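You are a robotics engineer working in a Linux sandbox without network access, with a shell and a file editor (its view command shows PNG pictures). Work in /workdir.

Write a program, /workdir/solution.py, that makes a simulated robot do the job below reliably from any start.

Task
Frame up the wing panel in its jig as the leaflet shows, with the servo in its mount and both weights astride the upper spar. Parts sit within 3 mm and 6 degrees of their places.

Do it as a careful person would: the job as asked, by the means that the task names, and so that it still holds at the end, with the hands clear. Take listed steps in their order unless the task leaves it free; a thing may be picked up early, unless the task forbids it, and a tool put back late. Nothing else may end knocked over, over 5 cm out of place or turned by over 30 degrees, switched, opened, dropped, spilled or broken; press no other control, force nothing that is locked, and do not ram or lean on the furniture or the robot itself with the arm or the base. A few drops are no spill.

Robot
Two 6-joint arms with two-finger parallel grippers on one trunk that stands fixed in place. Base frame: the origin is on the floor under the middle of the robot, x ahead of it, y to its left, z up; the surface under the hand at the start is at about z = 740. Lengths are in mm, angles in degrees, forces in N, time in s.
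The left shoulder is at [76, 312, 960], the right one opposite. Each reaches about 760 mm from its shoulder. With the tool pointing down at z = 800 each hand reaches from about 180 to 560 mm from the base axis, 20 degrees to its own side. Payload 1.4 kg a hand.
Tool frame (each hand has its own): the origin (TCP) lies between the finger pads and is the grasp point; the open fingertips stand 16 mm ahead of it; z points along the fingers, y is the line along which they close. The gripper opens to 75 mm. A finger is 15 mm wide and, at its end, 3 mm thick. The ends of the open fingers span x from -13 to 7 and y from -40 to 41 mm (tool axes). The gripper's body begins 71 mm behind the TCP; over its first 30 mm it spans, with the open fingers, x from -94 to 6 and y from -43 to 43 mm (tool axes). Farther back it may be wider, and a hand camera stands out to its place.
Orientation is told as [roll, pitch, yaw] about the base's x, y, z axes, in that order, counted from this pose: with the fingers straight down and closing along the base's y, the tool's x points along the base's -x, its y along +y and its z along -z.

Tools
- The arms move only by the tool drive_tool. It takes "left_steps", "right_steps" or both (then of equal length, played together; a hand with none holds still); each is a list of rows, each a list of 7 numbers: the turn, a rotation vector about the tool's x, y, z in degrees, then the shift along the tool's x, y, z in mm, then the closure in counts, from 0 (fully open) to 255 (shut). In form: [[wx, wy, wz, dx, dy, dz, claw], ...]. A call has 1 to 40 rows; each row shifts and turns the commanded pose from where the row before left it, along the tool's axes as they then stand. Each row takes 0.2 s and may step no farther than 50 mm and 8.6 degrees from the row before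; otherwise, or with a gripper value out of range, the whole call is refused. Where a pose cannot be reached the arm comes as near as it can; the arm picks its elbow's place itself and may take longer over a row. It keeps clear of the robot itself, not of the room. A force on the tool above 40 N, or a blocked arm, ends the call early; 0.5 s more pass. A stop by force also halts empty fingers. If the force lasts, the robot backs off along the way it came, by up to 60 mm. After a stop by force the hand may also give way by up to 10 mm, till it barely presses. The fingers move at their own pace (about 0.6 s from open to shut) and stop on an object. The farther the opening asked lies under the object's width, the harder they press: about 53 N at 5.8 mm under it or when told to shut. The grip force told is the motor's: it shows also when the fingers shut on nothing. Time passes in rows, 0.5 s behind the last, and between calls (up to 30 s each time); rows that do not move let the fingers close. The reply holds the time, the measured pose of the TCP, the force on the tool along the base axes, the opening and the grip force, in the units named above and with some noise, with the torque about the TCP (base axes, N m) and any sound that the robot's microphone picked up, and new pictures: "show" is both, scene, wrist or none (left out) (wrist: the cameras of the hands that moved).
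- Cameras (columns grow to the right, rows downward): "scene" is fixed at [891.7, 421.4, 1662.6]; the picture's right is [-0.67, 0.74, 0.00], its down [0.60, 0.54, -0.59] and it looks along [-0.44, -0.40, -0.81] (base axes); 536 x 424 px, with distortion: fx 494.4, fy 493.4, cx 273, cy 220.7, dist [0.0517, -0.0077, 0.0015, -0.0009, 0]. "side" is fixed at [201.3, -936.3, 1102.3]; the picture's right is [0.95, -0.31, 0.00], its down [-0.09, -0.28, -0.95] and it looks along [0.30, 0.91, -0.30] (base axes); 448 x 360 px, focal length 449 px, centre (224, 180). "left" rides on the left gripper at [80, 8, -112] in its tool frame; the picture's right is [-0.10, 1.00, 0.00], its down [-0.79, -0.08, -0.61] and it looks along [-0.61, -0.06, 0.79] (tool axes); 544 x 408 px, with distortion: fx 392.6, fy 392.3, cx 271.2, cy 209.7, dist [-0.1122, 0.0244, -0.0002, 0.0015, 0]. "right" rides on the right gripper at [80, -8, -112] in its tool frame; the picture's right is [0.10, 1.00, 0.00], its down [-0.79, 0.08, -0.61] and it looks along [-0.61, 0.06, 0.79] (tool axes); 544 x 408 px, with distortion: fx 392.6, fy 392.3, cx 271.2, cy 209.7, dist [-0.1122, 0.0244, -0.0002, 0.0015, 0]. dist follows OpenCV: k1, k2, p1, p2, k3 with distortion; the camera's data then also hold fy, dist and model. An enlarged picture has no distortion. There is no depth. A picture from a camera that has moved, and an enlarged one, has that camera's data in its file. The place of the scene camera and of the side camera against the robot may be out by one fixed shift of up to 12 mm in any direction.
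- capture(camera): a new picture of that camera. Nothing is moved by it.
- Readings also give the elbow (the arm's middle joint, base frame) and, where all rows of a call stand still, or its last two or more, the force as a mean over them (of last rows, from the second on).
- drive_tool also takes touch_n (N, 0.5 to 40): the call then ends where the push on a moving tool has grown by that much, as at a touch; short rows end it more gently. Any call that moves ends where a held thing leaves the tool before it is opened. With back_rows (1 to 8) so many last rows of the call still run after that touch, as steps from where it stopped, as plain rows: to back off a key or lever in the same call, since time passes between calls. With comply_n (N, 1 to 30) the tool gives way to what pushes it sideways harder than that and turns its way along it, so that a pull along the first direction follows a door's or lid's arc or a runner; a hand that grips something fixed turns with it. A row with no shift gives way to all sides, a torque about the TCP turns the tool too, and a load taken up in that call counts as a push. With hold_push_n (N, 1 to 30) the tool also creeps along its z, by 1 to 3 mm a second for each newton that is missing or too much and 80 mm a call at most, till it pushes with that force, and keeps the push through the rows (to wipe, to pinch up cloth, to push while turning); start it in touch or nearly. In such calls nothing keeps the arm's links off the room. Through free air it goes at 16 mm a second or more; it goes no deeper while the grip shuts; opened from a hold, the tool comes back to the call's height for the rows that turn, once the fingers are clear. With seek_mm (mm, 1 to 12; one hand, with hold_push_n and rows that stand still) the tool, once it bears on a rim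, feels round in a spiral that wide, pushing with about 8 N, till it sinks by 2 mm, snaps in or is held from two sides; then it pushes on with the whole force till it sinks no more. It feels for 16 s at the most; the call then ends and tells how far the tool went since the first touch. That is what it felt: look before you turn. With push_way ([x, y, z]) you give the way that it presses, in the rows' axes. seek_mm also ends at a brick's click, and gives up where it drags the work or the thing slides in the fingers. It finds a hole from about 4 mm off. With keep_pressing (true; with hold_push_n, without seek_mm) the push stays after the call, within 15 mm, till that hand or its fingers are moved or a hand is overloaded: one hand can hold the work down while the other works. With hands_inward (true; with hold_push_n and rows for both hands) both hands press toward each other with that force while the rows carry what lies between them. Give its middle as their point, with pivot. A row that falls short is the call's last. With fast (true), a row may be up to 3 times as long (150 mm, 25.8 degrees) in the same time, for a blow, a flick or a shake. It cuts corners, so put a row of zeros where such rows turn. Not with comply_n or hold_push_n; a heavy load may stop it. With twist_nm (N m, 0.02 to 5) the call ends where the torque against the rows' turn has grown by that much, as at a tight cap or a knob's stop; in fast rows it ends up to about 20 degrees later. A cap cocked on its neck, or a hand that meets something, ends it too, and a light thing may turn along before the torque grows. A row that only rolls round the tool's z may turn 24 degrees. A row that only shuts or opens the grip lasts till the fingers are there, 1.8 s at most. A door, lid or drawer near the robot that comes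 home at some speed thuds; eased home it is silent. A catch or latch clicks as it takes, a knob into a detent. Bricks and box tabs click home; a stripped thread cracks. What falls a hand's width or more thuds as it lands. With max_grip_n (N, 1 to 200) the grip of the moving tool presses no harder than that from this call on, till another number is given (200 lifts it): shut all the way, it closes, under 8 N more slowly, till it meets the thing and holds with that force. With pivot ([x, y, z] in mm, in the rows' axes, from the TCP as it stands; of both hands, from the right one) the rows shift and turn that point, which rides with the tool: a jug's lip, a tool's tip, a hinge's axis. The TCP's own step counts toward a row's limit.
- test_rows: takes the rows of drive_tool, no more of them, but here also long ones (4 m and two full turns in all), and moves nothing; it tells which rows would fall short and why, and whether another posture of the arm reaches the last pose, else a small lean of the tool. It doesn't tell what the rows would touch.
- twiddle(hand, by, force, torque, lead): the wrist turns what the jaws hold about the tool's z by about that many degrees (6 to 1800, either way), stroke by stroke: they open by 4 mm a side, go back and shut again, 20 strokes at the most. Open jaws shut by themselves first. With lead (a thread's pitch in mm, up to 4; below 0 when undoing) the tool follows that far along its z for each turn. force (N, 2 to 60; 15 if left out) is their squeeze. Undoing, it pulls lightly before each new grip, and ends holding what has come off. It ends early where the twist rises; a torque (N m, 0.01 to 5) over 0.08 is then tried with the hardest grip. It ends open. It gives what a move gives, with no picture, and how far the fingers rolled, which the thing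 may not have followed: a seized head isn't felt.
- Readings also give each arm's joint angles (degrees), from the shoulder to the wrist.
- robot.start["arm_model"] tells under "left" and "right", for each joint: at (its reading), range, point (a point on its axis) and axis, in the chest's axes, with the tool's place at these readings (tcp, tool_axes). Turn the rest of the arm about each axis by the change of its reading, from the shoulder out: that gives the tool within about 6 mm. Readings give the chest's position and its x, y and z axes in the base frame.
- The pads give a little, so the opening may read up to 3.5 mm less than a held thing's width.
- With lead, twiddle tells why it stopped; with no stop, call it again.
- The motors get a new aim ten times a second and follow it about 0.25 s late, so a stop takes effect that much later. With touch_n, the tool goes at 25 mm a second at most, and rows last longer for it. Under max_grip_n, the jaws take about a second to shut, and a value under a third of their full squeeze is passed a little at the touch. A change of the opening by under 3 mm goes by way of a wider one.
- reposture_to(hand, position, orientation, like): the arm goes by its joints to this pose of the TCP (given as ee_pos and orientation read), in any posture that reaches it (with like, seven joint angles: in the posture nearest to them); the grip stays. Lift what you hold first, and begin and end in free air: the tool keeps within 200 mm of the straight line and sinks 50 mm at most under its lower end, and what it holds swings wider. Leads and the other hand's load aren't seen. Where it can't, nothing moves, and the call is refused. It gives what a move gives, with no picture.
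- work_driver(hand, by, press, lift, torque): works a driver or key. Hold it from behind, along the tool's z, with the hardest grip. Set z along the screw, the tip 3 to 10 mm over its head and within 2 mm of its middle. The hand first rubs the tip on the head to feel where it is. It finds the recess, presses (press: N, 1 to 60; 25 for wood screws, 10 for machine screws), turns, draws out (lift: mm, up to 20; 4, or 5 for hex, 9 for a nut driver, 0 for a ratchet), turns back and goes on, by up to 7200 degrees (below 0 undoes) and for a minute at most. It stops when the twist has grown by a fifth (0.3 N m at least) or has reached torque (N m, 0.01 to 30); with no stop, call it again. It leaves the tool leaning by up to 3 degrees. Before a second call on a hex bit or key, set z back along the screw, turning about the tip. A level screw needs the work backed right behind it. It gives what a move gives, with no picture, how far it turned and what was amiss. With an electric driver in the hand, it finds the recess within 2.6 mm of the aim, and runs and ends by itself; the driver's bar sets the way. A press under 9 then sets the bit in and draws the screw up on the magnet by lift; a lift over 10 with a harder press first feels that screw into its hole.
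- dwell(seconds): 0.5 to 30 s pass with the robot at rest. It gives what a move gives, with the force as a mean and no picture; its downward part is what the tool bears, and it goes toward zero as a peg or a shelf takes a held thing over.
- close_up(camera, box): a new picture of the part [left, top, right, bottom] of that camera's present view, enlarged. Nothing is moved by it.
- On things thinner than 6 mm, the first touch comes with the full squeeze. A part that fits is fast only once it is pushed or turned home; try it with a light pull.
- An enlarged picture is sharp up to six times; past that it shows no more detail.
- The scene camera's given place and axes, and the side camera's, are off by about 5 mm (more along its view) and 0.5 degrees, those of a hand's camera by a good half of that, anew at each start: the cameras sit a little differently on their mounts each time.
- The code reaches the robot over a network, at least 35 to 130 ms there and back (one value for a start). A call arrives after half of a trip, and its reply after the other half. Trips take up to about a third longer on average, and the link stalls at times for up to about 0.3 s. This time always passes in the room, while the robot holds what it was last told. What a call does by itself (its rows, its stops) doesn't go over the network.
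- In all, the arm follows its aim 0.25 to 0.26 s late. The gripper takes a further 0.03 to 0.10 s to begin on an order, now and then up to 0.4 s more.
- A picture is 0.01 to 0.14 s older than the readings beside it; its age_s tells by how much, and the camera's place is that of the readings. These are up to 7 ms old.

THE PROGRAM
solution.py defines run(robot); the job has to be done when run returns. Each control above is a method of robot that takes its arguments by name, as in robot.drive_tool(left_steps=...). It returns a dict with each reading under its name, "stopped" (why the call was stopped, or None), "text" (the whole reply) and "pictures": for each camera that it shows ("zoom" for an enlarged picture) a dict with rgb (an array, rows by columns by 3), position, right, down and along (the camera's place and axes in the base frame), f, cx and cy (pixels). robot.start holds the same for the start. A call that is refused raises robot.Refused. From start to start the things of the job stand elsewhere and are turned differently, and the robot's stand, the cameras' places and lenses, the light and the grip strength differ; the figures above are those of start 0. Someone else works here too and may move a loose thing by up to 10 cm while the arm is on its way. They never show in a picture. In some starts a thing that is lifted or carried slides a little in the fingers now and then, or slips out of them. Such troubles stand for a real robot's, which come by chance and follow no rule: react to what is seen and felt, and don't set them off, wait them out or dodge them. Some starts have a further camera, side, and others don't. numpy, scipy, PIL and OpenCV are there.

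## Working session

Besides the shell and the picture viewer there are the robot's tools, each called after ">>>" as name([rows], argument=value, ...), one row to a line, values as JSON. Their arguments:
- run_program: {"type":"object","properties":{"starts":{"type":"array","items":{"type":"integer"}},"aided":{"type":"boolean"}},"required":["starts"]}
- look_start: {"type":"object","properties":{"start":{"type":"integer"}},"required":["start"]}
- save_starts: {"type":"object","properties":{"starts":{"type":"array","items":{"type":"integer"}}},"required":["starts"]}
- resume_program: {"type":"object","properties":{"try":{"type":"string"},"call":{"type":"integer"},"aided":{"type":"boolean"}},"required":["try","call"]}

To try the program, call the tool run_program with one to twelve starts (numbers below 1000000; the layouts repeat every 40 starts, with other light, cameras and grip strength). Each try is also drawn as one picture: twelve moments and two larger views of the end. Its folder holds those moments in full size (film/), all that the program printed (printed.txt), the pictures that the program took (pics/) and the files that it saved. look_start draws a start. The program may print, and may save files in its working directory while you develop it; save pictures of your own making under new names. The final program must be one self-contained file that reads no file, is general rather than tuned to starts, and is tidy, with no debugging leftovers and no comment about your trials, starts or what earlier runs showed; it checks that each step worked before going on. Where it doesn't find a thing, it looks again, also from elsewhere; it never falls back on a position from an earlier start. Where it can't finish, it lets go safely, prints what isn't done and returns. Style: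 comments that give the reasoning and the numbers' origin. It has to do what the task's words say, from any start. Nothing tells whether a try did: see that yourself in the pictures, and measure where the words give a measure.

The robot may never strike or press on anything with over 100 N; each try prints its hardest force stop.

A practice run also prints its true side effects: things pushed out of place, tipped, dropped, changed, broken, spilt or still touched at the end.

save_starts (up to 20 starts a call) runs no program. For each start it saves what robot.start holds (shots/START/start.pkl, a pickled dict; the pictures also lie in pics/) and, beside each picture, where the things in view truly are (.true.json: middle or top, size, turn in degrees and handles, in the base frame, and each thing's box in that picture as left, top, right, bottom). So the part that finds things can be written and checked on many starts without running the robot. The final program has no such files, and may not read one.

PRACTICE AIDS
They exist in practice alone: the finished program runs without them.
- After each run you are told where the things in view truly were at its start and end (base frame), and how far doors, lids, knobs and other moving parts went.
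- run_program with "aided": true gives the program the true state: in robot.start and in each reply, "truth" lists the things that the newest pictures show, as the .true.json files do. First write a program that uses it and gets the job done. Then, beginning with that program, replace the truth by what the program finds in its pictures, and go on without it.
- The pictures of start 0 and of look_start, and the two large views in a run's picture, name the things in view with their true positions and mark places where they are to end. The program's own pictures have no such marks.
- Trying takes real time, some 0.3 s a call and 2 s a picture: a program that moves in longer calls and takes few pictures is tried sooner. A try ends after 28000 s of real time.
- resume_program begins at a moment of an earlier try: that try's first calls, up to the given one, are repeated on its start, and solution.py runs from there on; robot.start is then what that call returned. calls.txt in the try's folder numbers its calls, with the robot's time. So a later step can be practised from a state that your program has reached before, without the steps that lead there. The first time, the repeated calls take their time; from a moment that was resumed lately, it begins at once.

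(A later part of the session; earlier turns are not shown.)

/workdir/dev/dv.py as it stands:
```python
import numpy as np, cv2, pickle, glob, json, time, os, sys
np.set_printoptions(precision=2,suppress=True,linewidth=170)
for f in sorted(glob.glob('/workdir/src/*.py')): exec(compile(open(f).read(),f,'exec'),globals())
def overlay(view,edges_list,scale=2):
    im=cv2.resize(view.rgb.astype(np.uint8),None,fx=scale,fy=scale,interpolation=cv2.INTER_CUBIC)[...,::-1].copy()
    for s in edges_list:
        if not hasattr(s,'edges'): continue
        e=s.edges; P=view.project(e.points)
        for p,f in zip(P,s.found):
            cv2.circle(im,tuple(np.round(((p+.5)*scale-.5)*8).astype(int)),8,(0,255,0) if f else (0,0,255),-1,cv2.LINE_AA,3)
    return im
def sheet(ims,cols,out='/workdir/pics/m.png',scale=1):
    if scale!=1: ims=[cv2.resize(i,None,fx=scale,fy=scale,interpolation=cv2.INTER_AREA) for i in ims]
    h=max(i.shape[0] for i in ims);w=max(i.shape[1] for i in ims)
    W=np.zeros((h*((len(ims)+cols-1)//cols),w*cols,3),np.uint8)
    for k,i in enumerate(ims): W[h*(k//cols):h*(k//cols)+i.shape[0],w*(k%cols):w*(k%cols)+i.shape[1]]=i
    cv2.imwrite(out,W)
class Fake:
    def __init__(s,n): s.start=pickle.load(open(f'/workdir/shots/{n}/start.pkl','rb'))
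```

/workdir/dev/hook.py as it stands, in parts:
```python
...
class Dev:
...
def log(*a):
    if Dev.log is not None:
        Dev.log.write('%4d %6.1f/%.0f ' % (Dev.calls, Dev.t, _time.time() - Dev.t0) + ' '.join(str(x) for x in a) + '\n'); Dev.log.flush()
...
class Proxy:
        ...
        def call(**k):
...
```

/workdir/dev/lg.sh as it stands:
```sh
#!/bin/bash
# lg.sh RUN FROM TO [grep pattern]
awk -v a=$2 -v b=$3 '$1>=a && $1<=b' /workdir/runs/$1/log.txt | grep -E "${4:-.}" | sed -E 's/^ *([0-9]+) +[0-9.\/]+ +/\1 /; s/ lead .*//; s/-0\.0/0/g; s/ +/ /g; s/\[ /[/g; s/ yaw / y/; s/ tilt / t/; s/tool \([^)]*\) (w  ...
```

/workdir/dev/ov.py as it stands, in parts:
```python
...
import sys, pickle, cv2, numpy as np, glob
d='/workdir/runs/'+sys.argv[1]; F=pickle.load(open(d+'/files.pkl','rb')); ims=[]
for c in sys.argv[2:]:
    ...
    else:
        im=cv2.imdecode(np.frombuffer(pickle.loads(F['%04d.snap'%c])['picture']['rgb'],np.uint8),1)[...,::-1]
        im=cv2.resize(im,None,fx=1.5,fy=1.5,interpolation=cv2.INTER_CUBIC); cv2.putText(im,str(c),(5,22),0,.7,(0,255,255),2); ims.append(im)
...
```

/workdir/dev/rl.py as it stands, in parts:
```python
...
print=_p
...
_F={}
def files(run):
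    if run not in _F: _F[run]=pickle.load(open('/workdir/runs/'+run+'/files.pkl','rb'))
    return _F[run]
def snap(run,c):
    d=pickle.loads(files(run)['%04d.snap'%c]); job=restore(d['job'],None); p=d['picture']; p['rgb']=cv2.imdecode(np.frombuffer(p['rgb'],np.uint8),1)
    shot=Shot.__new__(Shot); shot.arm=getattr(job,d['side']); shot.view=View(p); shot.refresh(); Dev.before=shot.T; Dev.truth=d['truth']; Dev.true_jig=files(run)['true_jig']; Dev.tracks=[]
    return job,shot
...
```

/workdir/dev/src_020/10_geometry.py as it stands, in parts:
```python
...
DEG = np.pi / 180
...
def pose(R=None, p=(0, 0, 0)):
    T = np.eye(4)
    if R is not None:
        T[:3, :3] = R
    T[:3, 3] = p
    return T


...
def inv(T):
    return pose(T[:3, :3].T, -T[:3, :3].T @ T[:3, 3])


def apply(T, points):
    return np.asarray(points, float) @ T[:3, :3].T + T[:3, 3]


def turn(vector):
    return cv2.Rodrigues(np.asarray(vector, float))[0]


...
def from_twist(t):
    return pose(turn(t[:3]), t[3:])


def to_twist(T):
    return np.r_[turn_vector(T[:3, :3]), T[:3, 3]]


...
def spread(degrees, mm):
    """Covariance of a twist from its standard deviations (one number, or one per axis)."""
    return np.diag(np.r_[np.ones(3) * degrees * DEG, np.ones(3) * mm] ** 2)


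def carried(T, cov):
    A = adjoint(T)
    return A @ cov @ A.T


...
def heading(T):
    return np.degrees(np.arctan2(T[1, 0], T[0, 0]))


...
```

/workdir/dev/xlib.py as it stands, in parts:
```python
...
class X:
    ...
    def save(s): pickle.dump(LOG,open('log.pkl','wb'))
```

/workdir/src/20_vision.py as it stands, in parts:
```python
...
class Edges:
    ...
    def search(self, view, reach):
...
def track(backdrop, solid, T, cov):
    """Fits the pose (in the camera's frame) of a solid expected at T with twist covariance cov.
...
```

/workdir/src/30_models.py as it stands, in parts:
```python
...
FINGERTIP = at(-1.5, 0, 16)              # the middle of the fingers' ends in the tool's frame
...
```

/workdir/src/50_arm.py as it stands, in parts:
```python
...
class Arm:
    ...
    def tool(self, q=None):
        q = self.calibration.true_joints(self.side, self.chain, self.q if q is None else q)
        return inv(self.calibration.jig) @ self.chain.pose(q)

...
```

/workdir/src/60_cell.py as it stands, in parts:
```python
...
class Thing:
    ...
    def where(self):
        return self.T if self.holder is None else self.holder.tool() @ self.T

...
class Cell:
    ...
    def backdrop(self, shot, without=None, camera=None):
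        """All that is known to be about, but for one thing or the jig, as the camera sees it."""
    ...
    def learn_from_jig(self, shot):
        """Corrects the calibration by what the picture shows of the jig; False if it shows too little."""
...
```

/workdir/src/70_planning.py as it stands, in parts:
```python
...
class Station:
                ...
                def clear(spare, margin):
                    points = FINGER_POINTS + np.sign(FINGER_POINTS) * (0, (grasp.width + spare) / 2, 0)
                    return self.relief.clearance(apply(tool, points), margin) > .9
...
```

View /workdir/pics/m.png

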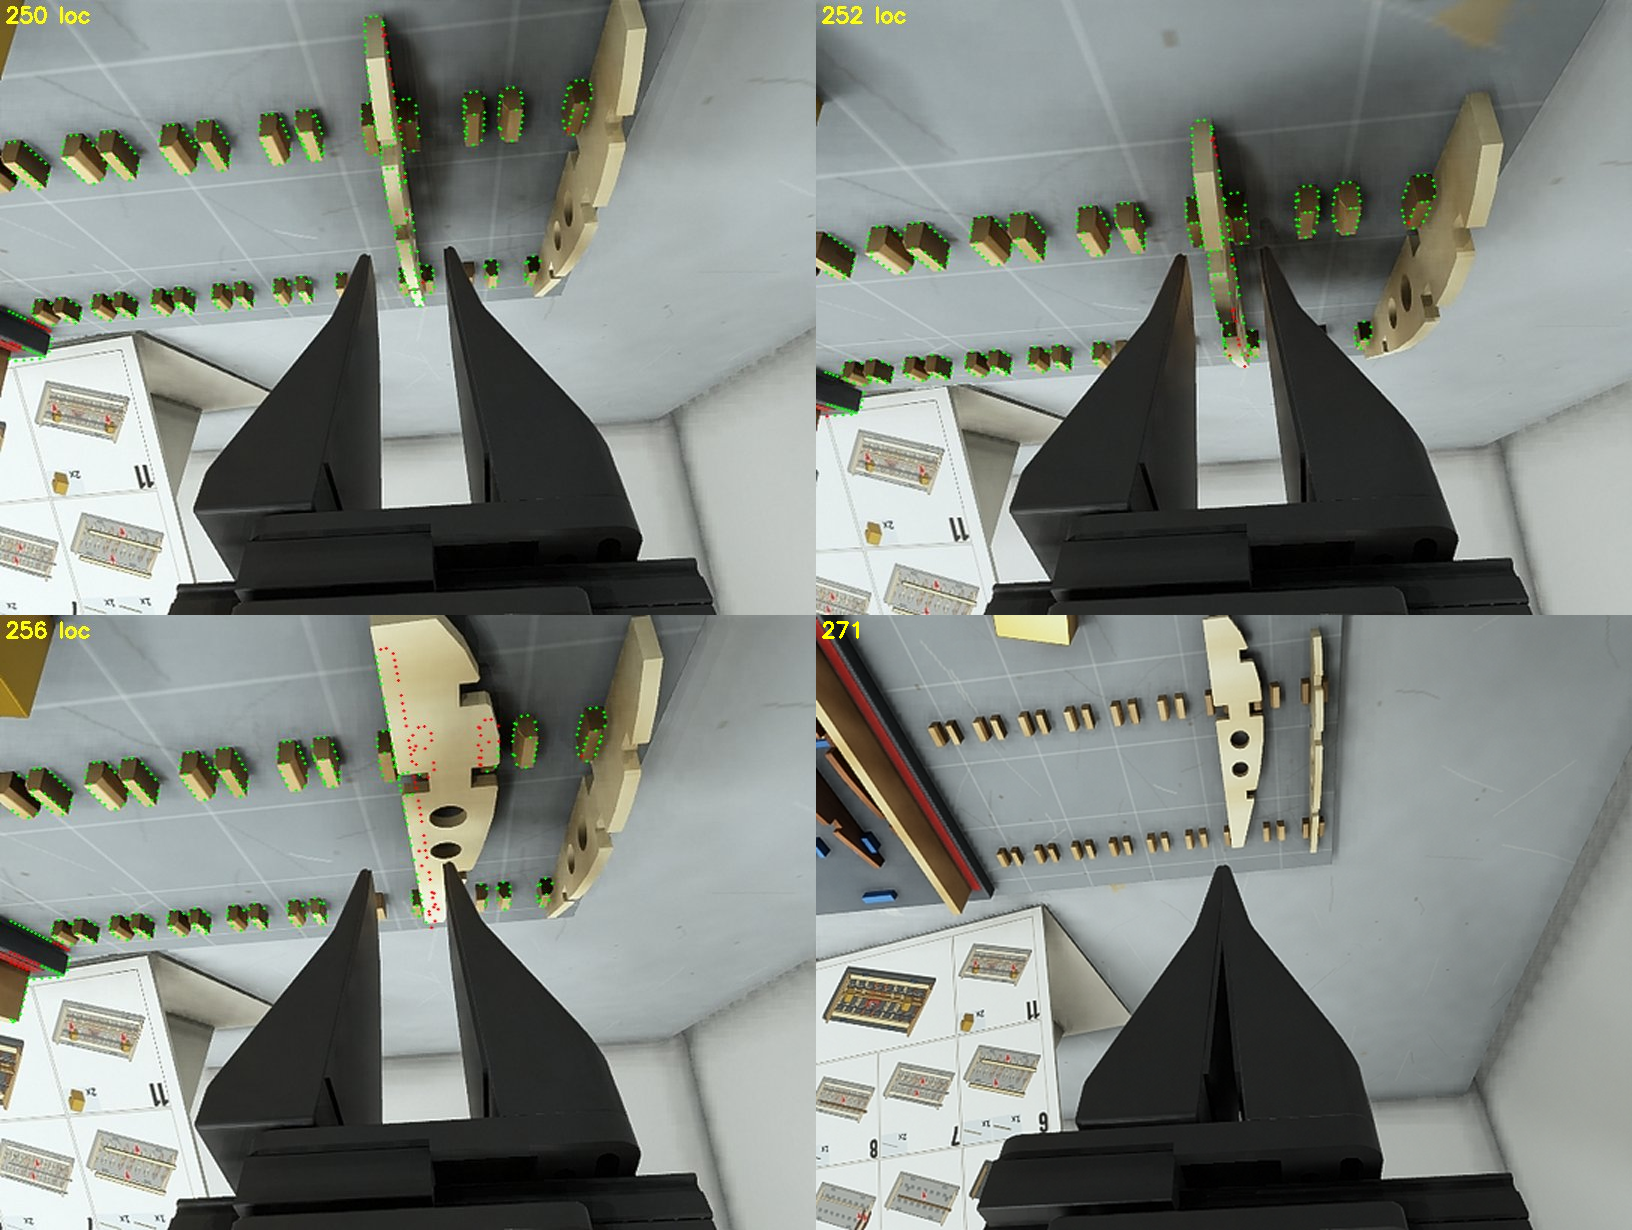

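```bash
cd /workdir; python3 - <<'E'
exec(open('dev/rl.py').read())
import re
for s in (0,8,3,2,16,10):
    F=files('022_start%d'%s); R=F['replies']; out=[]
    L=open('runs/022_start%d/log.txt'%s).read().split('\n')
    calls=[int(l.split()[0])+1 for l in L if 'LET_GO' in l]
    for c,n,k,r in R:
        if c in calls:
            sd='left' if 'left_steps' in k else 'right'
            out.append('%d:%d>%.1f/%.0f'%(c,k[sd+'_steps'][-1][-1],r[sd+'_gripper_width'],r[sd+'_grip_force']))
    print(s,' '.join(out))
E
dev/lg.sh 022_start0 207 213; dev/lg.sh 022_start8 155 160;  dev/lg.sh 022_start3 284 289; dev/lg.sh 022_start10 90 100
```

```text
0 45:202>15.0/0 65:226>8.8/0 81:216>12.1/0 101:216>11.7/0 117:216>11.5/0 134:216>11.4/0 156:226>8.4/0 178:216>11.4/0 195:216>11.6/0 211:216>14.9/22 229:216>13.0/0
8 38:202>16.1/0 58:226>8.6/0 102:216>11.7/0 121:216>11.2/0 141:216>11.5/0 158:216>14.8/23 212:226>8.6/0 237:216>11.6/0 253:216>11.9/0 270:216>11.9/0 287:216>11.8/0
3 38:202>16.0/0 60:226>8.9/0 90:226>7.8/0 108:216>11.7/0 130:216>11.4/0 154:216>11.5/0 173:216>11.8/0 194:226>8.7/0 212:216>11.8/0 231:216>11.9/0 249:216>11.4/0 268:216>11.6/0 287:216>14.9/22 305:216>11.6/0
2 70:202>16.1/0 88:226>9.2/0 104:216>11.5/0 124:216>11.7/0 146:216>11.6/0 169:226>9.7/0 187:216>11.6/0 207:216>11.8/0 225:216>11.7/0 244:216>14.5/23
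16 41:202>15.8/0 64:226>8.4/0 81:216>11.6/0 97:216>11.7/0 114:216>11.8/0 130:216>11.7/0 150:226>8.0/0 169:216>11.2/0 186:216>11.5/0 208:216>11.7/0 228:216>11.6/0
10 39:202>15.7/0 57:226>7.9/0 75:216>11.5/0 95:216>14.7/22 118:216>11.0/0 146:226>7.9/0 164:216>11.2/0 185:216>11.4/0 217:216>11.6/0 240:216>11.8/0 256:216>11.5/0
207 look l 0.94 376 [0.2 0.6 0.2]
207 load own T 0.95 42 (-0.3 36.9 12.6|-0.3 0.1 0.2) slid [0.1 -0.4 0.1] TRUE [0. 37. 27.] y-90.0 t0 off [0.3 0. 0.6]
208 play l 15 w 3.7 F [4.5 -3.5 2.6] held (-1.1 37.2 0.1|0.1 0 -0.1)
208 IS_HOME
209 look l 0.93 313 [0.4 0.6 -0.5]
209 load own T 0.89 32 (-0.8 38.0 -0.1|0.0 0.0 0) slid [0.1 -0. -0.1] TRUE [0. 38. 14.] y-90.0 t0 off [0.7 0. 0.3]
210 look r 0.82 409 [-0. -0. -0.]
210 load side T 0.90 75 [67|59] (-0.5 38.0 0.2|0.0 -0.3 0) slid [-0.3 -0.2 -0.1] TRUE [0. 38. 14.] y-90.0 t0 off [0.6 0. -0. ]
210 is_home -> T
210 LET_GO
211 play l 3 tool (-37.9 38.4 21.9|0.4 -15.0 -0.4) w 14.9 F [-6. 3.9 -0.4] 
211 CHECK
212 STOPPED stopped in row 4 (left hand): the held thing left the tool; the commanded pose is now the measured one
212 PRINT the left arm stopped short: stopped in row 4 (left hand): the held thing left the tool; the commanded pose is now the measured one
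212 RECOVER
213 play l 10 tool (-37.1 38.6 76.4|0.3 -15.2 -0.5) w 10.7 F [-0.9 1. -1.9] 
213 STEP 9 balsa rib in slot 3 pics 100
213 PLAN balsa rib left tip [-30. 0. 13.] from (-0.6 425.0 14.1|0.0 -15.0 0.0) to (-35.6 76.0 28.1|0.0 -15.0 0.0) cost 0.9 final T open 20.0 12.0
213 PICK
155 play l 14 w 3.5 F [-0.6 0.1 0.6] held (-0.9 0.0 -0.3|0.0 0.1 -0.1)
155 IS_HOME
156 look l 0.92 332 [0.1 -0.6 0.2]
156 load own T 0.93 43 (-0.7 -1.7 0|-0.4 0.0 -1.0) slid [0.6 0.6 -0.5] TRUE [0. 0. 14.] y-90.0 t1 off [0.7 1.6 0.2]
157 look r 0.88 594 [-0. -0. -0.]
157 load side T 0.85 103 [85|87] (-0.9 -1.7 0.6|-0.4 -0.4 -1.0) slid [-0.4 0.2 -0.4] TRUE [0. 0. 14.] y-90.0 t1 off [1. 1.6 -0.4]
157 is_home -> T
157 LET_GO
158 play l 3 tool (-37.2 0.2 24.7|0.4 -14.5 0.5) w 14.8 F [-0.2 -0.7 0.9] 
158 CHECK
159 STOPPED stopped in row 3 (left hand): the held thing left the tool; the commanded pose is now the measured one
159 PRINT the left arm stopped short: stopped in row 3 (left hand): the held thing left the tool; the commanded pose is now the measured one
159 RECOVER
160 play l 10 tool (-39.2 0.1 73.5|0.5 -14.2 0.3) w 11.3 F [0.9 -0.4 -0.9] 
160 STEP 5 balsa rib in slot 9 pics 80
160 PLAN balsa rib right tip [-30. 0. 23.] from (-4.3 201.0 22.1|0.0 -30.0 0.0) to (-39.3 -152.0 36.1|0.0 -30.0 0.0) cost 10.8 final T open 20.0 9.0
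160 PICK
284 play l 13 w 3.6 F [-4.5 4.7 2.5] held (-0.5 37.2 -0.3|0.2 -0.2 -0.2)
284 IS_HOME
285 look l 0.88 486 [0.6 0. 0.5]
285 load own T 0.92 23 (0.7 37.6 0.0|0.1 -0.3 -0.5) slid [0.2 0.2 -0.3] TRUE [1. 38. 14.] y-90.0 t0 off [0.4 0.5 0.2]
286 look r 0.81 374 [-0.1 -0.1 -0.1]
286 load side T 0.91 73 [66|66] (0.5 37.6 0.2|0.1 -0.1 -0.5) slid [0.2 0. -0.3] TRUE [1. 38. 14.] y-90.0 t0 off [0.6 0.5 -0. ]
286 is_home -> T
286 LET_GO
287 play l 3 tool (-40.1 37.7 22.4|0.2 -30.1 -0.3) w 14.9 F [0.8 -0.9 1.4] 
287 CHECK
288 STOPPED stopped in row 8 (left hand): the held thing left the tool; the commanded pose is now the measured one
288 PRINT the left arm stopped short: stopped in row 8 (left hand): the held thing left the tool; the commanded pose is now the measured one
288 RECOVER
289 play l 6 tool (-39.0 33.7 74.9|-0.4 -29.6 -0.1) w 11.3 F [-4.2 3.4 -1.2] 
289 STEP 9 balsa rib in slot 3 pics 137
289 PLAN balsa rib left tip [-30. 0. 13.] from (-4.3 425.0 12.1|0.0 -30.0 0.0) to (-39.3 76.0 26.1|0.0 -30.0 0.0) cost 1.5 final T open 20.0 12.0
289 PICK
90 look r 0.95 526 [0. -2.1 0. ]
90 load own T 0.86 31 (-0.3 -39.9 10.8|0.1 0.2 -0.5) slid [0.1 0.1 -0.2] TRUE [0. -40. 24.] y-90.0 t0 off [0.2 -0.1 -0.6]
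91 play r 7 w 3.6 F [-1.1 0.4 0.5] held (0.6 -38.9 10.9|-0.1 0.1 0.2)
92 play r 14 w 3.6 F [0.6 0.3 5.2] held (1.0 -37.7 1.0|0.1 -0.4 0)
92 IS_HOME
93 look r 0.95 596 [-0.5 0. -0.5]
93 load own T 1.00 29 (0.2 -37.7 0.3|0.0 -0.3 0.3) slid [-0.1 -0.2 0.2] TRUE [0. -38. 14.] y-90.0 t0 off [-0.1 -0.3 -0.1]
94 look l 0.89 608 [0.1 0.1 -0. ]
94 load side T 0.94 146 [137|135] (0.1 -37.7 -0.1|0.0 0 0.3) slid [0.3 0.1 0.1] TRUE [0. -38. 14.] y-90.0 t0 off [-0.1 -0.3 0.3]
94 is_home -> T
94 LET_GO
95 play r 3 tool (-38.7 -37.4 22.5|-0.1 -30.1 0.4) w 14.7 F [0.5 0.2 1.3] 
95 CHECK
96 STOPPED stopped in row 7 (right hand): the held thing left the tool; the commanded pose is now the measured one
96 PRINT the right arm stopped short: stopped in row 7 (right hand): the held thing left the tool; the commanded pose is now the measured one
96 RECOVER
97 play r 7 tool (-40.0 -34.9 75.7|0.9 -30.0 -0.1) w 11.5 F [-1.6 -1.5 -1.1] 
97 STEP 4 orange rib in slot 5 pics 45
97 PLAN orange rib left tip [-30. 0. 13.] from (-4.3 341.0 12.1|0.0 -30.0 0.0) to (-39.3 0.0 26.1|0.0 -30.0 0.0) cost 1.4 final T open 20.0 12.0
97 PICK
99 play r 43 tool (-150.7 -401.9 169.0|0.4 -39.8 42.4) w 74.8 F [-0.2 0.2 0. ] 
100 look r 0.74 418 [-1.8 -1.6 2.2]
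```

```bash
cd /workdir; dev/lg.sh 022_start10 183 212
```

```text
183 look r 0.81 314 [1.8 0.4 0.6]
183 load own T 0.83 34 (1.5 -114.0 0.7|0.0 0 0.2) slid [-0.3 -0.1 0.1] TRUE [-9. -116. 14.] y-91.0 t0 off [-10.4 -2. -0.5]
184 look l 0.83 358 [0.1 0.1 -0.2]
184 load side T 0.81 100 [76|83] (-1.4 -114.0 0.1|0.0 -0.2 0.2) slid [-0.2 3. -0.2] TRUE [-9. -116. 14.] y-91.0 t0 off [-7.5 -2. 0.1]
184 is_home -> T
184 LET_GO
185 play r 3 tool (-36.0 -114.3 27.7|-0.5 -15.6 0.0) w 11.4 F [0.3 -0.4 0.8] 
185 CHECK
186 play r 8 tool (-39.9 -114.8 55.9|-0.5 -15.5 0) w 11.4 F [0.4 -0.6 -2.7] 
187 look l 0.85 381 [0.1 0.1 -0.1]
187 locate l balsa rib T 0.93 127 [117|89] (-1.2 -114.3 0|0.3 0 -0.2) TRUE [-9. -116. 14.] y-91.0 t0 off [-7.8 -1.7 0.2]
187 STEP 7 balsa rib in slot 7 pics 87
187 PLAN balsa rib left tip [-30. 0. 13.] from (-7.4 313.0 9.3|0.0 -45.0 0.0) to (-42.4 -76.0 23.3|0.0 -45.0 0.0) cost 2.8 final T open 20.0 12.0
187 PICK
189 play r 44 tool (-151.0 -397.8 168.3|0.9 -39.8 42.3) w 75.0 F [0.1 1.5 0.3] 
190 look r 0.75 504 [4.7 -0.1 0.1]
191 play l 28 tool (-12.6 314.2 38.0|1.1 -44.2 -0.8) w 19.3 F [-0.5 0.5 0.8] 
192 look l 0.82 462 [-1.3 -0.1 -0.9]
192 locate l balsa rib T 0.93 52 (35.4 312.8 -14.3|0.0 -0.1 -0.1) TRUE [35. 313. 0.] y-90.0 t0 off [-0.4 0.2 0.5]
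193 play l 14 tool (-6.8 314.0 8.4|-0.2 -45.1 0.1) w 19.3 F [0. 0. 0.5] 
194 look l 0.80 336 [-1.3 -0.6 -0.7]
194 locate l balsa rib T 0.76 37 (36.0 313.0 -14.4|0 0 0.1) TRUE [35. 313. 0.] y-90.0 t0 off [-1. -0. 0.6]
195 play l 3 tool (-8.1 313.2 7.5|-0.2 -45.1 -0.1) w 14.6 F [-1.1 0.5 0.5] 
196 play l 3 tool (-8.3 313.8 6.9|-0.2 -45.1 0) w 19.7 F [-0.5 0.8 0.6] 
196 PRINT the fingers closed to 19.7 mm on the balsa rib
196 RECOVER
197 play l 14 tool (-8.2 313.9 75.6|-0.1 -45.3 -0.1) w 19.7 F [0.5 0.3 -1.8] 
197 PLAN balsa rib left tip [-30. 0. 13.] from (-6.4 312.9 8.9|-0.1 -45.0 0.1) to (-42.4 -76.0 23.3|0.0 -45.0 0.0) cost 2.8 final T open 20.0 12.0
197 PICK
198 play l 8 tool (-6.1 313.8 39.3|0.3 -45.1 0.1) w 19.7 F [0.2 -0.1 0.2] 
199 look l 0.84 468 [-0.6 0.1 -0.1]
199 locate l balsa rib T 0.89 59 (36.0 312.9 -14.5|-0.1 -0.2 0) TRUE [35. 313. 0.] y-90.0 t0 off [-0.9 0.1 0.7]
200 play l 14 tool (-7.5 312.3 8.2|-0.3 -45.1 0.1) w 19.7 F [0.2 0.8 0.4] 
201 look l 0.77 325 [-0.9 0.2 -0.7]
201 locate l balsa rib T 0.74 28 (36.5 313.1 -14.3|0.2 -0.1 0.1) TRUE [35. 313. 0.] y-90.0 t0 off [-1.5 -0.1 0.5]
202 play l 3 tool (-8.0 313.0 7.8|-0.2 -45.1 0.2) w 3.4 F [-0.3 0.1 1.3] 
202 PUT
204 play l 45 w 3.4 F [0. 0. -0.3] held (3.0 -74.9 36.9|0.2 0.2 0.1)
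205 look l 0.91 383 [4.5 2.4 -1.7]
205 load own T 1.00 17 (8.1 -72.0 36.7|0.2 0 1.0) slid [-0.3 -0.3 -0.1] TRUE [-1. -74. 50.] y-90.0 t0 off [-9.1 -2. -0.5]
206 look r 0.89 484 [1.4 0.1 -0.1]
206 load side T 0.89 132 [116|116] (5.6 -72.0 36.4|0.2 -0.1 1.0) slid [-0. 2. -1.6] TRUE [-1. -74. 50.] y-90.0 t0 off [-6.6 -1.9 -0.2]
206 LINE_UP
207 play l 16 w 3.4 F [0.6 -6.1 -0.5] held (0.4 -77.2 11.3|0 0.2 -0.2)
208 look l 0.81 383 [0.9 0.7 -1.4]
208 load own T 1.00 21 (1.2 -77.5 11.3|-0.2 0.2 -0.5) slid [0.2 0. -0. ] TRUE [-5. -80. 25.] y-91.0 t1 off [-6.3 -2.6 -0.1]
209 play l 6 w 3.4 F [0.4 1.1 0.8] held (0.6 -78.0 11.4|-0.4 0.1 -0.1)
210 play l 6 w 3.4 F [-0.8 1. 0.3] held (0.4 -76.9 10.8|0 0.0 0.1)
211 play l 14 w 3.4 F [-2.1 4.1 1.9] held (2.4 -79.2 7.1|-0.3 -0.8 -0.3)
211 IS_HOME
212 look l 0.83 339 [1.3 -0.1 0.7]
212 load own T 1.00 19 (4.0 -79.5 8.9|-0.6 -0.9 -0.1) slid [0.1 -0.1 -0. ] TRUE [-3. -81. 23.] y-91.0 t1 off [-6.7 -1.6 0.3]
```

```bash
cd /workdir; python3 - <<'E'
import re
for s in (0,8,3,2,16,10):
    L=open('runs/022_start%d/log.txt'%s).read().split('\n'); out=[]
    last=None; plan=None
    for i,l in enumerate(L):
        if 'PLAN' in l: plan=re.search(r'to \(([^)]*)\)',l).group(1)
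        m=re.search(r'(play|look) ([lr]) .*tool \(([^)]*)\)',l)
        if 'LET_GO' in l:
            nxt=[x for x in L[i:] if 'play' in x][0]; m2=re.search(r'play ([lr]) .*tool \(([^)]*)\)',nxt)
            before=[x for x in L[:i] if re.search(r'(play|look) %s '%m2.group(1),x)][-1]
            f=lambda t:[float(v) for v in t.split('|')[0].split()]
            b=f(re.search(r'tool \(([^)]*)\)',before).group(1)); a=f(m2.group(2)); p=f(plan)
            out.append('%s pre %+.1f,%+.1f d %+.1f,%+.1f,%+.1f'%(l.split()[0],b[0]-p[0],b[2]-p[2],a[0]-b[0],a[1]-b[1],a[2]-b[2]))
    print(s,' | '.join(out))
E
grep -E '^ *(20[3-9]|21[01]) .*play' runs/022_start0/log.txt | cut -c1-330
```

```text
0 44 pre +0.0,-0.7 d +0.6,-0.1,-0.2 | 64 pre -1.7,-1.6 d +0.1,-1.3,-1.7 | 80 pre -0.4,-1.4 d -1.7,+1.0,-1.6 | 100 pre +1.6,-1.1 d +0.1,+0.5,-2.9 | 116 pre -1.8,-0.1 d +0.3,+0.2,-1.4 | 133 pre -0.6,-2.4 d -1.3,-1.3,-0.8 | 155 pre +0.3,-3.0 d +0.5,+2.3,+0.9 | 177 pre +0.8,-1.5 d +0.2,-0.2,-0.9 | 194 pre -0.2,-1.0 d -0.9,-0.5,-0.8 | 210 pre -1.7,-2.6 d -0.6,+0.0,-3.6 | 228 pre -1.1,-1.2 d -1.7,-0.3,-1.5
8 37 pre +0.1,-1.1 d +0.9,+0.5,+0.0 | 57 pre -1.4,-1.8 d -0.2,-2.2,+0.0 | 101 pre +7.5,+6.8 d -0.8,-0.1,-0.6 | 120 pre -0.5,-2.6 d -0.1,+0.4,-1.2 | 140 pre -0.1,-2.9 d +0.1,-0.3,-0.9 | 157 pre -1.0,-2.5 d -0.6,+0.2,-0.9 | 211 pre -1.5,-2.2 d +0.0,+2.2,+0.6 | 236 pre +0.1,-1.9 d -0.5,+0.6,-0.1 | 252 pre -1.5,-1.2 d -0.4,-0.6,+0.3 | 269 pre -1.3,-1.2 d -1.2,+0.9,-1.3 | 286 pre -2.5,-2.0 d -0.5,+0.6,-1.0
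3 37 pre -0.1,-1.1 d -0.2,-0.8,-0.3 | 59 pre -2.9,-2.5 d -0.6,-2.4,-0.4 | 89 pre -0.4,-0.1 d +0.5,-2.0,-0.8 | 107 pre -0.8,-2.7 d +0.3,+1.2,-0.8 | 129 pre +1.1,-2.4 d +0.1,+0.1,+0.2 | 153 pre +2.1,-0.4 d -0.1,+0.9,-2.8 | 172 pre +1.3,-1.4 d +0.0,+0.1,-2.0 | 193 pre -0.2,-3.2 d -0.4,+1.6,-0.1 | 211 pre -0.8,-1.7 d +0.0,-0.5,-1.1 | 230 pre -0.9,-2.8 d +0.3,-0.8,-0.4 | 248 pre +1.0,-1.8 d -0.9,-0.2,-2.1 | 267 pre -2.0,-1.0 d +0.2,+0.1,+0.3 | 286 pre -0.1,-2.7 d -0.7,-0.6,-1.0 | 304 pre -0.9,-1.9 d -0.2,-0.1,+0.1
2 69 pre +0.3,-0.1 d +0.4,+1.0,+1.0 | 87 pre -0.8,-1.8 d -1.2,-2.2,-1.8 | 103 pre +0.1,-3.7 d -0.3,-0.2,+0.0 | 123 pre -0.9,-2.1 d +0.7,-0.9,-0.2 | 145 pre +2.1,-1.6 d -1.1,-0.4,-0.6 | 168 pre +0.7,-0.9 d -1.0,+3.0,-0.3 | 186 pre +0.3,-2.6 d -0.4,-0.4,+0.1 | 206 pre -1.6,-2.3 d +0.4,+1.8,+0.2 | 224 pre -0.5,-1.9 d -0.8,+0.2,-0.4 | 243 pre -2.2,-1.9 d +0.0,-0.1,-0.5
16 40 pre +0.0,-1.1 d -0.4,+1.1,+0.3 | 63 pre -0.3,-1.8 d +0.0,-1.9,-0.8 | 80 pre -0.2,-2.0 d -0.2,+0.6,-2.1 | 96 pre -2.2,-0.7 d +0.0,+1.4,-0.2 | 113 pre +0.3,-3.4 d -1.8,-1.7,-1.4 | 129 pre +1.7,-0.1 d -1.6,+0.6,-2.5 | 149 pre +1.3,-2.0 d +0.0,+1.7,+0.0 | 168 pre +1.4,+0.0 d -0.8,-1.0,-3.2 | 185 pre +2.0,-0.3 d -1.4,+1.3,-3.1 | 207 pre -0.2,-2.8 d -0.5,-0.1,-0.7 | 227 pre +1.0,-3.6 d -0.4,-0.2,-1.0
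10 38 pre -0.1,-1.2 d +0.4,+0.6,+0.2 | 56 pre -1.4,-1.4 d +0.3,-2.3,-0.8 | 74 pre -2.2,-1.2 d -1.4,+0.9,-2.0 | 94 pre +1.2,-3.5 d -0.6,+0.5,-0.1 | 117 pre +1.6,+0.0 d -0.4,-0.2,-1.4 | 145 pre -1.8,-0.2 d -1.4,+1.6,+0.1 | 163 pre +0.1,-1.0 d +0.0,+0.5,-1.1 | 184 pre -0.5,-0.2 d +0.1,+0.0,-0.2 | 216 pre +0.4,-0.6 d -0.7,+0.6,-1.9 | 239 pre -0.8,-1.2 d -0.2,+0.3,-0.4 | 255 pre -1.6,-1.0 d +0.6,-0.8,+0.2
 203  399.9/636   play l 32 tool (-36.4 39.7 62.0|0.1 -15.2 0.2) w 3.7 F [ 1.  -0.8  1.4] held (-0.3 39.8 36.4|0.1 -0.1 0.2) lead [0.19, 0.65, -0.36, 0.01, 0.09, -0.0] [[-0.16, -0.53, -0.16, -0.41, -0.26, -0.2], [0.13, 0.24, 0.38, 0.15, 0.14, 0.16]]
 206  403.6/645   play l 14 tool (-37.2 36.9 38.0|-0.2 -15.2 -0.0) w 3.7 F [-0.3  0.1  0.8] held (-0.7 36.2 12.4|-0.3 0.1 -0.2) lead [0.04, 0.46, 0.38, -0.41, -0.01, 0.06] [[-0.15, -0.5, -0.19, -0.33, -0.26, -0.21], [0.14, 0.32, 0.28, 0.18, 0.13, 0.13]]
 208  407.3/656   play l 15 tool (-37.6 37.6 25.8|0.4 -15.2 -0.4) w 3.7 F [ 4.5 -3.5  2.6] held (-1.1 37.2 0.1|0.1 -0.0 -0.1) lead [-0.12, 0.74, 0.45, -0.26, 0.03, -0.27] [[-0.15, -0.49, -0.18, -0.34, -0.26, -0.21], [0.14, 0.35, 0.3, 0.17, 0.13, 0.13]]
 211  408.7/662   play l 3 tool (-37.9 38.4 21.9|0.4 -15.0 -0.4) w 14.9 F [-6.   3.9 -0.4]  lead [-0.09, 0.02, 0.06, 0.15, 0.17, -0.26] [[-0.15, -0.49, -0.18, -0.34, -0.26, -0.21], [0.14, 0.35, 0.3, 0.17, 0.13, 0.13]]
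```

```bash
cd /workdir; dev/lg.sh 022_start8 60 106 'PLAN|play|load|locate|home|NUDGE|LINE' | cut -c1-175
```

```text
60 locate r brown rib T 0.82 144 [113|80] (-0.3 151.7 -0.6|-1.5 0.2 0.0) TRUE [0. 152. 14.] y-90.0 t0 off [0.3 -0. 0.8]
60 PLAN brown rib left tip [-30. 0. 13.] from (-0.6 397.0 14.1|0.0 -15.0 0.0) to (-35.6 114.0 28.1|0.0 -15.0 0.0) cost 0.8 final T open 20.0 12.0
61 play l 25 tool (0.7 397.4 41.7|0.1 -15.2 0.0) w 19.9 F [0. -1. 1.1] 
62 locate l brown rib T 0.61 60 (35.1 396.8 -14.1|-0.8 0 0) TRUE [35. 397. 0.] y-90.0 t0 off [-0.1 -0. 0.3]
63 play l 13 tool (0.5 398.4 13.4|-0.7 -15.2 0) w 19.9 F [-0.1 -0.9 1. ] 
64 locate l brown rib T 0.50 53 (35.3 397.0 -14.4|0 -0.2 0.0) TRUE [35. 397. 0.] y-90.0 t0 off [-0.2 0. 0.6]
65 play l 3 tool (-0.8 397.8 12.3|-0.8 -14.8 0.1) w 3.6 F [0. 0.2 0.4] 
66 play l 30 w 3.6 F [1. -0.7 1. ] held (1.4 114.8 37.1|0.1 0.0 -0.1)
67 load own T 0.84 38 (2.3 115.2 36.6|0.2 0 -0.3) slid [0.1 0.3 -0.5] TRUE [2. 115. 51.] y-90.0 t0 off [-0.3 -0.1 0.6]
68 load side T 0.90 97 [86|78] (1.8 115.2 36.9|0.2 0.0 -0.3) slid [0.1 0.4 -0.4] TRUE [2. 115. 51.] y-90.0 t0 off [0.2 -0.1 0.3]
68 LINE_UP
69 play l 14 w 3.6 F [0. 0.6 0.5] held (-0.7 113.0 11.4|-0.1 -0.1 -0.3)
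70 load own T 0.96 44 (-0.5 112.0 11.2|-0.7 -0.1 -1.3) slid [1. 0.7 -0.8] TRUE [0. 114. 25.] y-90.0 t0 off [0.5 1.8 0. ]
71 play l 6 w 3.6 F [-0.3 0.2 0.7] held (0.4 114.0 11.5|-0.1 -0.2 -0.1)
72 play l 14 w 3.6 F [-0.8 0. 5. ] held (0.3 113.4 5.7|0.0 -0.5 0.0)
73 load own T 0.75 36 (0.7 113.7 6.1|-0.1 -0.5 -0.1) slid [0.2 0. -0.1] TRUE [1. 115. 21.] y-89.0 t2 off [0.4 1.2 1.1]
74 load side T 0.80 99 [75|85] (0.6 113.7 6.8|-0.1 -1.5 -0.1) slid [-1.1 0.3 -0.2] TRUE [1. 115. 21.] y-89.0 t2 off [0.8 1.3 0.4]
74 is_home -> False
74 NUDGE
75 play l 24 w 3.6 F [-4. 2.9 2.6] held (0.0 113.6 1.1|-0.2 0.2 -0.2)
76 load own T 0.85 40 (-0.5 112.4 1.1|-0.3 0.2 -0.8) slid [0.3 0.3 0.1] TRUE [0. 114. 16.] y-90.0 t2 off [0.4 1.5 1.1]
77 load side T 0.88 95 [82|82] (0.5 112.4 2.3|-0.3 -2.1 -0.8) slid [-2.3 -0.5 0.1] TRUE [0. 114. 16.] y-90.0 t2 off [0. 1.5 -0.1]
77 is_home -> False
77 LINE_UP
78 play l 12 w 3.6 F [-0.5 -0.4 1. ] held (0.5 114.1 10.8|-0.2 0 0.2)
79 load own T 0.93 43 (0.8 114.2 10.9|-0.3 0 0.3) slid [0.2 -0.2 0. ] TRUE [1. 115. 25.] y-89.0 t1 off [0.2 0.7 0.3]
80 play l 14 w 3.4 F [-1.2 0.6 4.9] held (1.0 112.7 7.5|-0.1 -0.4 -0.1)
81 load own T 0.96 43 (2.1 113.2 7.8|-0.2 -0.4 0.1) slid [0.1 -0. -0.2] TRUE [2. 115. 22.] y-89.0 t1 off [0. 1.7 0.4]
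82 load side T 0.87 108 [92|92] (1.9 113.2 7.7|-0.2 -0.2 0.1) slid [0.2 0.1 -0. ] TRUE [2. 115. 22.] y-89.0 t1 off [0.1 1.7 0.5]
82 is_home -> False
82 NUDGE
83 play l 25 w 3.4 F [-2.1 0.4 3.3] held (0.0 114.3 3.1|0.1 -0.3 0.2)
84 load own T 0.76 31 (-0.7 113.3 2.9|0.3 -0.2 -0.1) slid [-0.1 -0. -0. ] TRUE [0. 115. 19.] y-89.0 t4 off [0.8 1.8 2.3]
85 load side T 0.79 100 [73|73] (0.5 113.3 5.0|0.4 -4.0 -0.2) slid [-3.8 -0.5 0.1] TRUE [0. 115. 19.] y-89.0 t4 off [0.5 1.8 0.3]
85 is_home -> False
85 LINE_UP
86 play l 11 w 3.4 F [-1.5 0.8 0.9] held (0.1 114.6 11.7|0.1 -0.1 0.1)
87 load own T 0.98 49 (0.2 114.6 11.7|0.0 -0.1 0.2) slid [0.1 -0.2 0.1] TRUE [1. 116. 25.] y-89.0 t2 off [0.8 1.4 -0.5]
88 play l 14 w 3.4 F [-5.4 2.6 5.5] held (0.5 114.4 6.7|-0.1 -0.1 0.1)
89 load own T 0.96 46 (0.8 114.1 7.5|0.0 -0.1 -0.1) slid [0. 0.2 -0.1] TRUE [1. 116. 21.] y-89.0 t2 off [0.2 1.9 -0.3]
90 load side T 0.88 115 [100|106] (0.8 114.1 7.6|0.0 -0.5 -0.1) slid [-0.5 0.1 0.1] TRUE [1. 116. 21.] y-89.0 t2 off [0.3 1.9 -0.4]
90 is_home -> False
90 NUDGE
91 play l 25 w 3.7 F [-3. 0.3 3.1] held (-0.6 113.7 2.9|-0.1 0.1 0.3)
92 load own T 0.88 38 (-1.0 113.6 2.9|-0.1 0.1 0.3) slid [-0. -0. 0.] TRUE [0. 115. 19.] y-88.0 t4 off [0.9 1.4 2.3]
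93 load side T 0.76 96 [65|65] (0.5 113.6 5.0|0.0 -4.0 0.2) slid [-4.2 -0.7 0.2] TRUE [0. 115. 19.] y-88.0 t4 off [0.5 1.5 0.2]
93 is_home -> False
93 LINE_UP
94 play l 11 w 3.7 F [-0.3 0.9 0.6] held (-0.5 113.7 10.9|0.1 0.3 0.0)
95 load own T 0.93 41 (-0.3 114.2 11.1|0.2 0.3 0.2) slid [-0.1 -0.2 0.3] TRUE [0. 115. 25.] y-89.0 t2 off [0.2 0.8 0.1]
96 play l 14 w 3.7 F [-3. 0.9 5.8] held (0.0 112.8 6.6|-0.5 0.0 -0.1)
97 load own T 0.89 41 (0.4 112.6 7.3|-0.5 0.0 -0.1) slid [0. 0. 0.] TRUE [1. 114. 21.] y-89.0 t1 off [0.6 1.3 -0.1]
98 load side T 0.79 104 [77|73] (-2.1 112.6 7.3|-0.5 0.0 -0.1) slid [0. 2.5 -0.2] TRUE [1. 114. 21.] y-89.0 t1 off [3.1 1.3 -0.1]
98 is_home -> False
98 NUDGE
99 play l 25 w 3.7 F [1.7 -1.6 5.7] held (3.1 112.9 7.8|-0.1 -0.6 -0.2)
100 load own T 0.98 41 (3.3 113.4 7.9|0 -0.6 -0.3) slid [0. 0.1 0. ] TRUE [6. 114. 22.] y-89.0 t2 off [2.8 0.6 0.3]
101 load side T 0.89 110 [97|99] (5.7 113.5 7.6|0 -0.2 -0.3) slid [0.4 -2.5 0.2] TRUE [6. 114. 22.] y-89.0 t2 off [0.3 0.5 0.6]
101 is_home -> False
102 play l 3 tool (-28.9 114.0 34.3|1.7 -3.8 1.1) w 11.7 F [0.6 -1.1 -0.2] 
103 play l 8 tool (-29.0 114.3 64.1|1.8 -3.6 1.1) w 11.7 F [0.2 0.1 -0.8] 
104 locate r brown rib T 0.86 101 [-108|84] (5.0 115.0 5.1|-3.9 4.5 0.3) TRUE [6. 114. 20.] y-90.0 t4 off [-0.1 -2. 1.1]
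105 play l 18 tool (-15.3 102.1 115.6|-0.1 -9.8 34.8) w 0.3 F [1. -0.7 -0.2] 
106 locate l brown rib T 0.95 167 [44|159] (5.1 114.3 4.9|-0.3 4.0 -0.3) TRUE [6. 114. 20.] y-90.0 t4 off [-0. -0.4 1.3]
106 PLAN brown rib left tip [-30. 0. 13.] from (-28.5 114.6 35.4|-0.3 -11.0 -0.2) to (-35.6 114.0 28.1|0.0 -15.0 0.0) cost 0.8 final T open 20.0 12.0
```

```bash
cd /workdir; cat > dev/crop.py <<'E'
"""crop.py RUN x0 y0 x1 y1 scale call... (coordinates in the 1.5x overlay)"""
import sys, pickle, cv2, numpy as np
F=pickle.load(open('/workdir/runs/'+sys.argv[1]+'/files.pkl','rb')); x0,y0,x1,y1=map(int,sys.argv[2:6]); sc=float(sys.argv[6]); ims=[]
for c in sys.argv[7:]:
    raw=c.endswith('r'); c=int(c.rstrip('r'))
    k=[] if raw else [k for k in F if k.startswith('%04d_'%c)]
    if k: im=cv2.imdecode(np.frombuffer(F[k[-1]],np.uint8),1)
    else:
        im=cv2.imdecode(np.frombuffer(pickle.loads(F['%04d.snap'%c])['picture']['rgb'],np.uint8),1)[...,::-1]
        im=cv2.resize(im,None,fx=1.5,fy=1.5,interpolation=cv2.INTER_CUBIC)
    im=cv2.resize(im[y0:y1,x0:x1],None,fx=sc,fy=sc,interpolation=cv2.INTER_CUBIC); cv2.putText(im,str(c),(5,22),0,.7,(0,255,255),2); ims.append(im)
cv2.imwrite('/workdir/pics/m.png',np.hstack(ims))
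E
python3 dev/crop.py 022_start8 350 60 480 400 2 67 67r 70 70r 81 81r
```

```text
(no output)
```

View /workdir/pics/m.png

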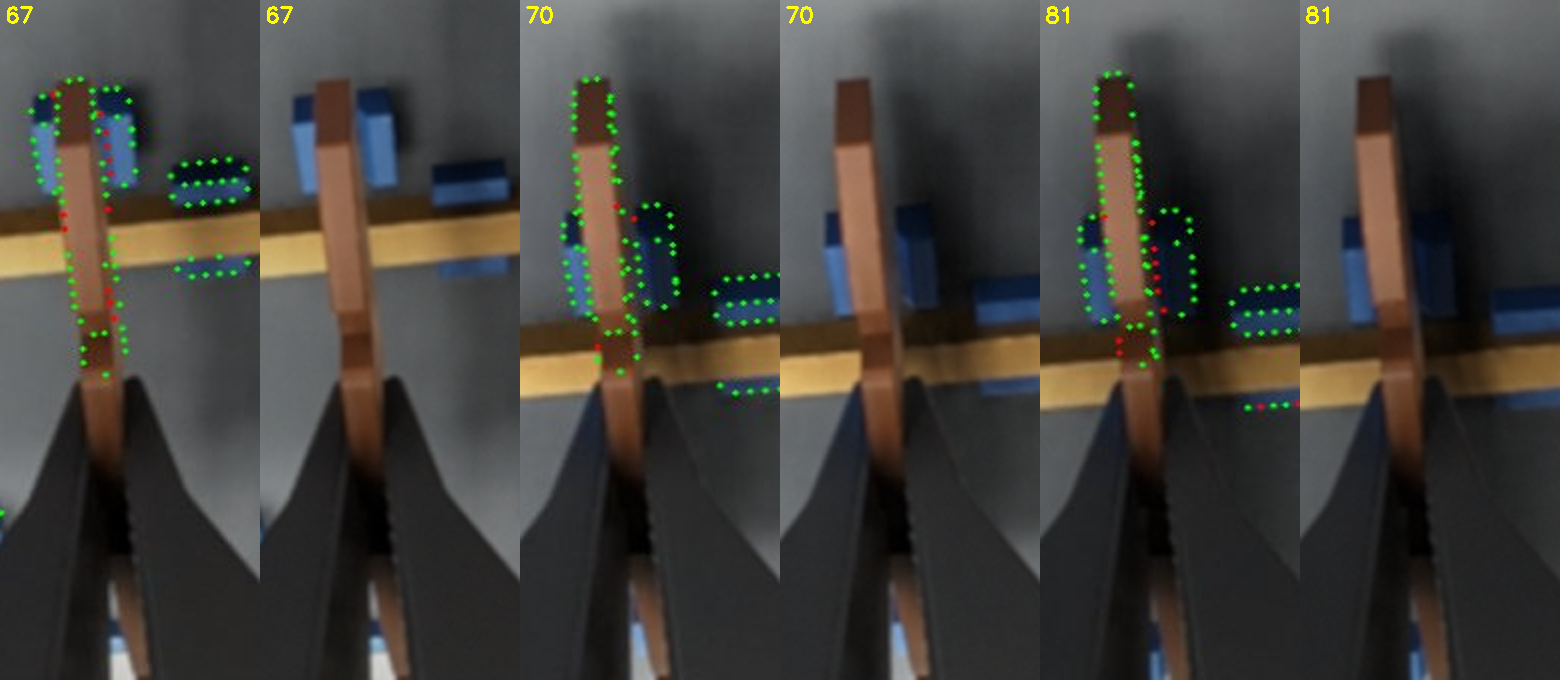

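```bash
cd /workdir; cat > dev/ev_across.py <<'E'
exec(open('/workdir/dev/rl.py').read())
rows=[]
for s in (0,8,3,2,16):
    run='022_start%d'%s; F=files(run); L=open('runs/%s/log.txt'%run).read().split('\n')
    calls=[int(l.split()[0]) for l in L if 'load own' in l]
    prev=None
    for c in calls:
        job,shot=snap(run,c); th=shot.arm.load; job.learn_from_jig(shot)
        if not isinstance(th.kind,Rib): continue
        # square the part to the pads
        P=inv(FINGERTIP)@th.T; n=P[:3,1]*np.sign(P[1,1]); R=turn(np.cross(n,[0,1,0])); P=pose(R)@P; P[1,3]=0
        th.T=FINGERTIP@P; A=th.where()
        T,tips=th.where(),shot.arm.tool()@FINGERTIP
        sg=track(job.backdrop(shot,th),th.kind.solid,inv(shot.T)@T,carried(inv(T)@tips,spread([.4,2,.4],[1.5,.4,1.5])))
        slip=to_twist(inv(tips)@shot.T@sg.T@inv(T)@tips)*[1,0,1,0,1,0]; B=tips@from_twist(slip)@inv(tips)@T
        things=Dev.truth['things'] if isinstance(Dev.truth,dict) else Dev.truth
        m=apply(A,th.kind.middle); cc=[t for t in things if 'rib' in t['name']]
        if not cc: continue
        t=min(cc,key=lambda t:np.linalg.norm(np.array(t['centre'])-Dev.true_jig-m)); y=t['centre'][1]-Dev.true_jig[1]
        rows.append((s,shot.arm.side=='left',c,m[2],y-m[1],y-apply(B,th.kind.middle)[1],t['yaw']+90-heading(A),t['yaw']+90-heading(B),slip[0]/DEG,slip[2]/DEG,slip[4],['balsa','brown','orange'].index(th.kind.name.split()[0])))
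    _F.clear()
rows=np.array(rows); np.save('/tmp/across.npy',rows)
for s in (0,8,3,2,16):
  for l in (0,1):
    r=rows[(rows[:,0]==s)&(rows[:,1]==l)&(rows[:,3]>22)]
    if len(r): print(s,'RL'[l],len(r),'mean',r[:,4:11].mean(0),'sd',r[:,4:11].std(0))
E
time python3 dev/ev_across.py
```

```text
0 R 2 mean [ 0.54  0.42  0.16 -0.14 -0.5  -0.17 -0.07] sd [0.07 0.15 0.07 0.08 0.18 0.04 0.11]
0 L 18 mean [-0.05  0.19  0.06 -0.13  0.07 -0.24 -0.35] sd [0.24 0.23 0.26 0.31 0.14 0.21 0.14]
8 R 5 mean [-0.22 -0.43  0.11  0.05  0.04 -0.1   0.18] sd [0.17 0.14 0.12 0.21 0.2  0.16 0.06]
8 L 21 mean [-0.51  0.08 -0.18  0.05  0.19  0.19 -0.47] sd [0.37 0.58 0.31 0.54 0.43 0.4  0.32]
3 R 8 mean [ 0.53  0.2   0.26 -0.1  -0.13 -0.35  0.13] sd [0.29 0.27 0.22 0.25 0.12 0.09 0.05]
3 L 18 mean [-0.04  0.25 -0.1   0.02  0.15  0.08 -0.21] sd [0.29 0.39 0.24 0.41 0.28 0.26 0.18]
2 R 8 mean [ 0.55  0.18  0.12  0.05  0.07 -0.12  0.34] sd [0.16 0.27 0.21 0.33 0.17 0.1  0.08]
2 L 10 mean [-0.68 -0.37 -0.06 -0.1  -0.02 -0.05 -0.33] sd [0.33 0.28 0.15 0.3  0.23 0.23 0.16]
16 R 2 mean [ 0.3   0.01  0.16 -0.08  0.04 -0.26  0.18] sd [0.24 0.27 0.01 0.04 0.05 0.02 0.01]
16 L 18 mean [-0.79 -0.01 -0.28  0.26  0.29  0.46 -0.5 ] sd [0.34 0.46 0.33 0.31 0.28 0.2  0.24]
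real	0m15.711s
user	0m27.612s
sys	0m0.296s
```

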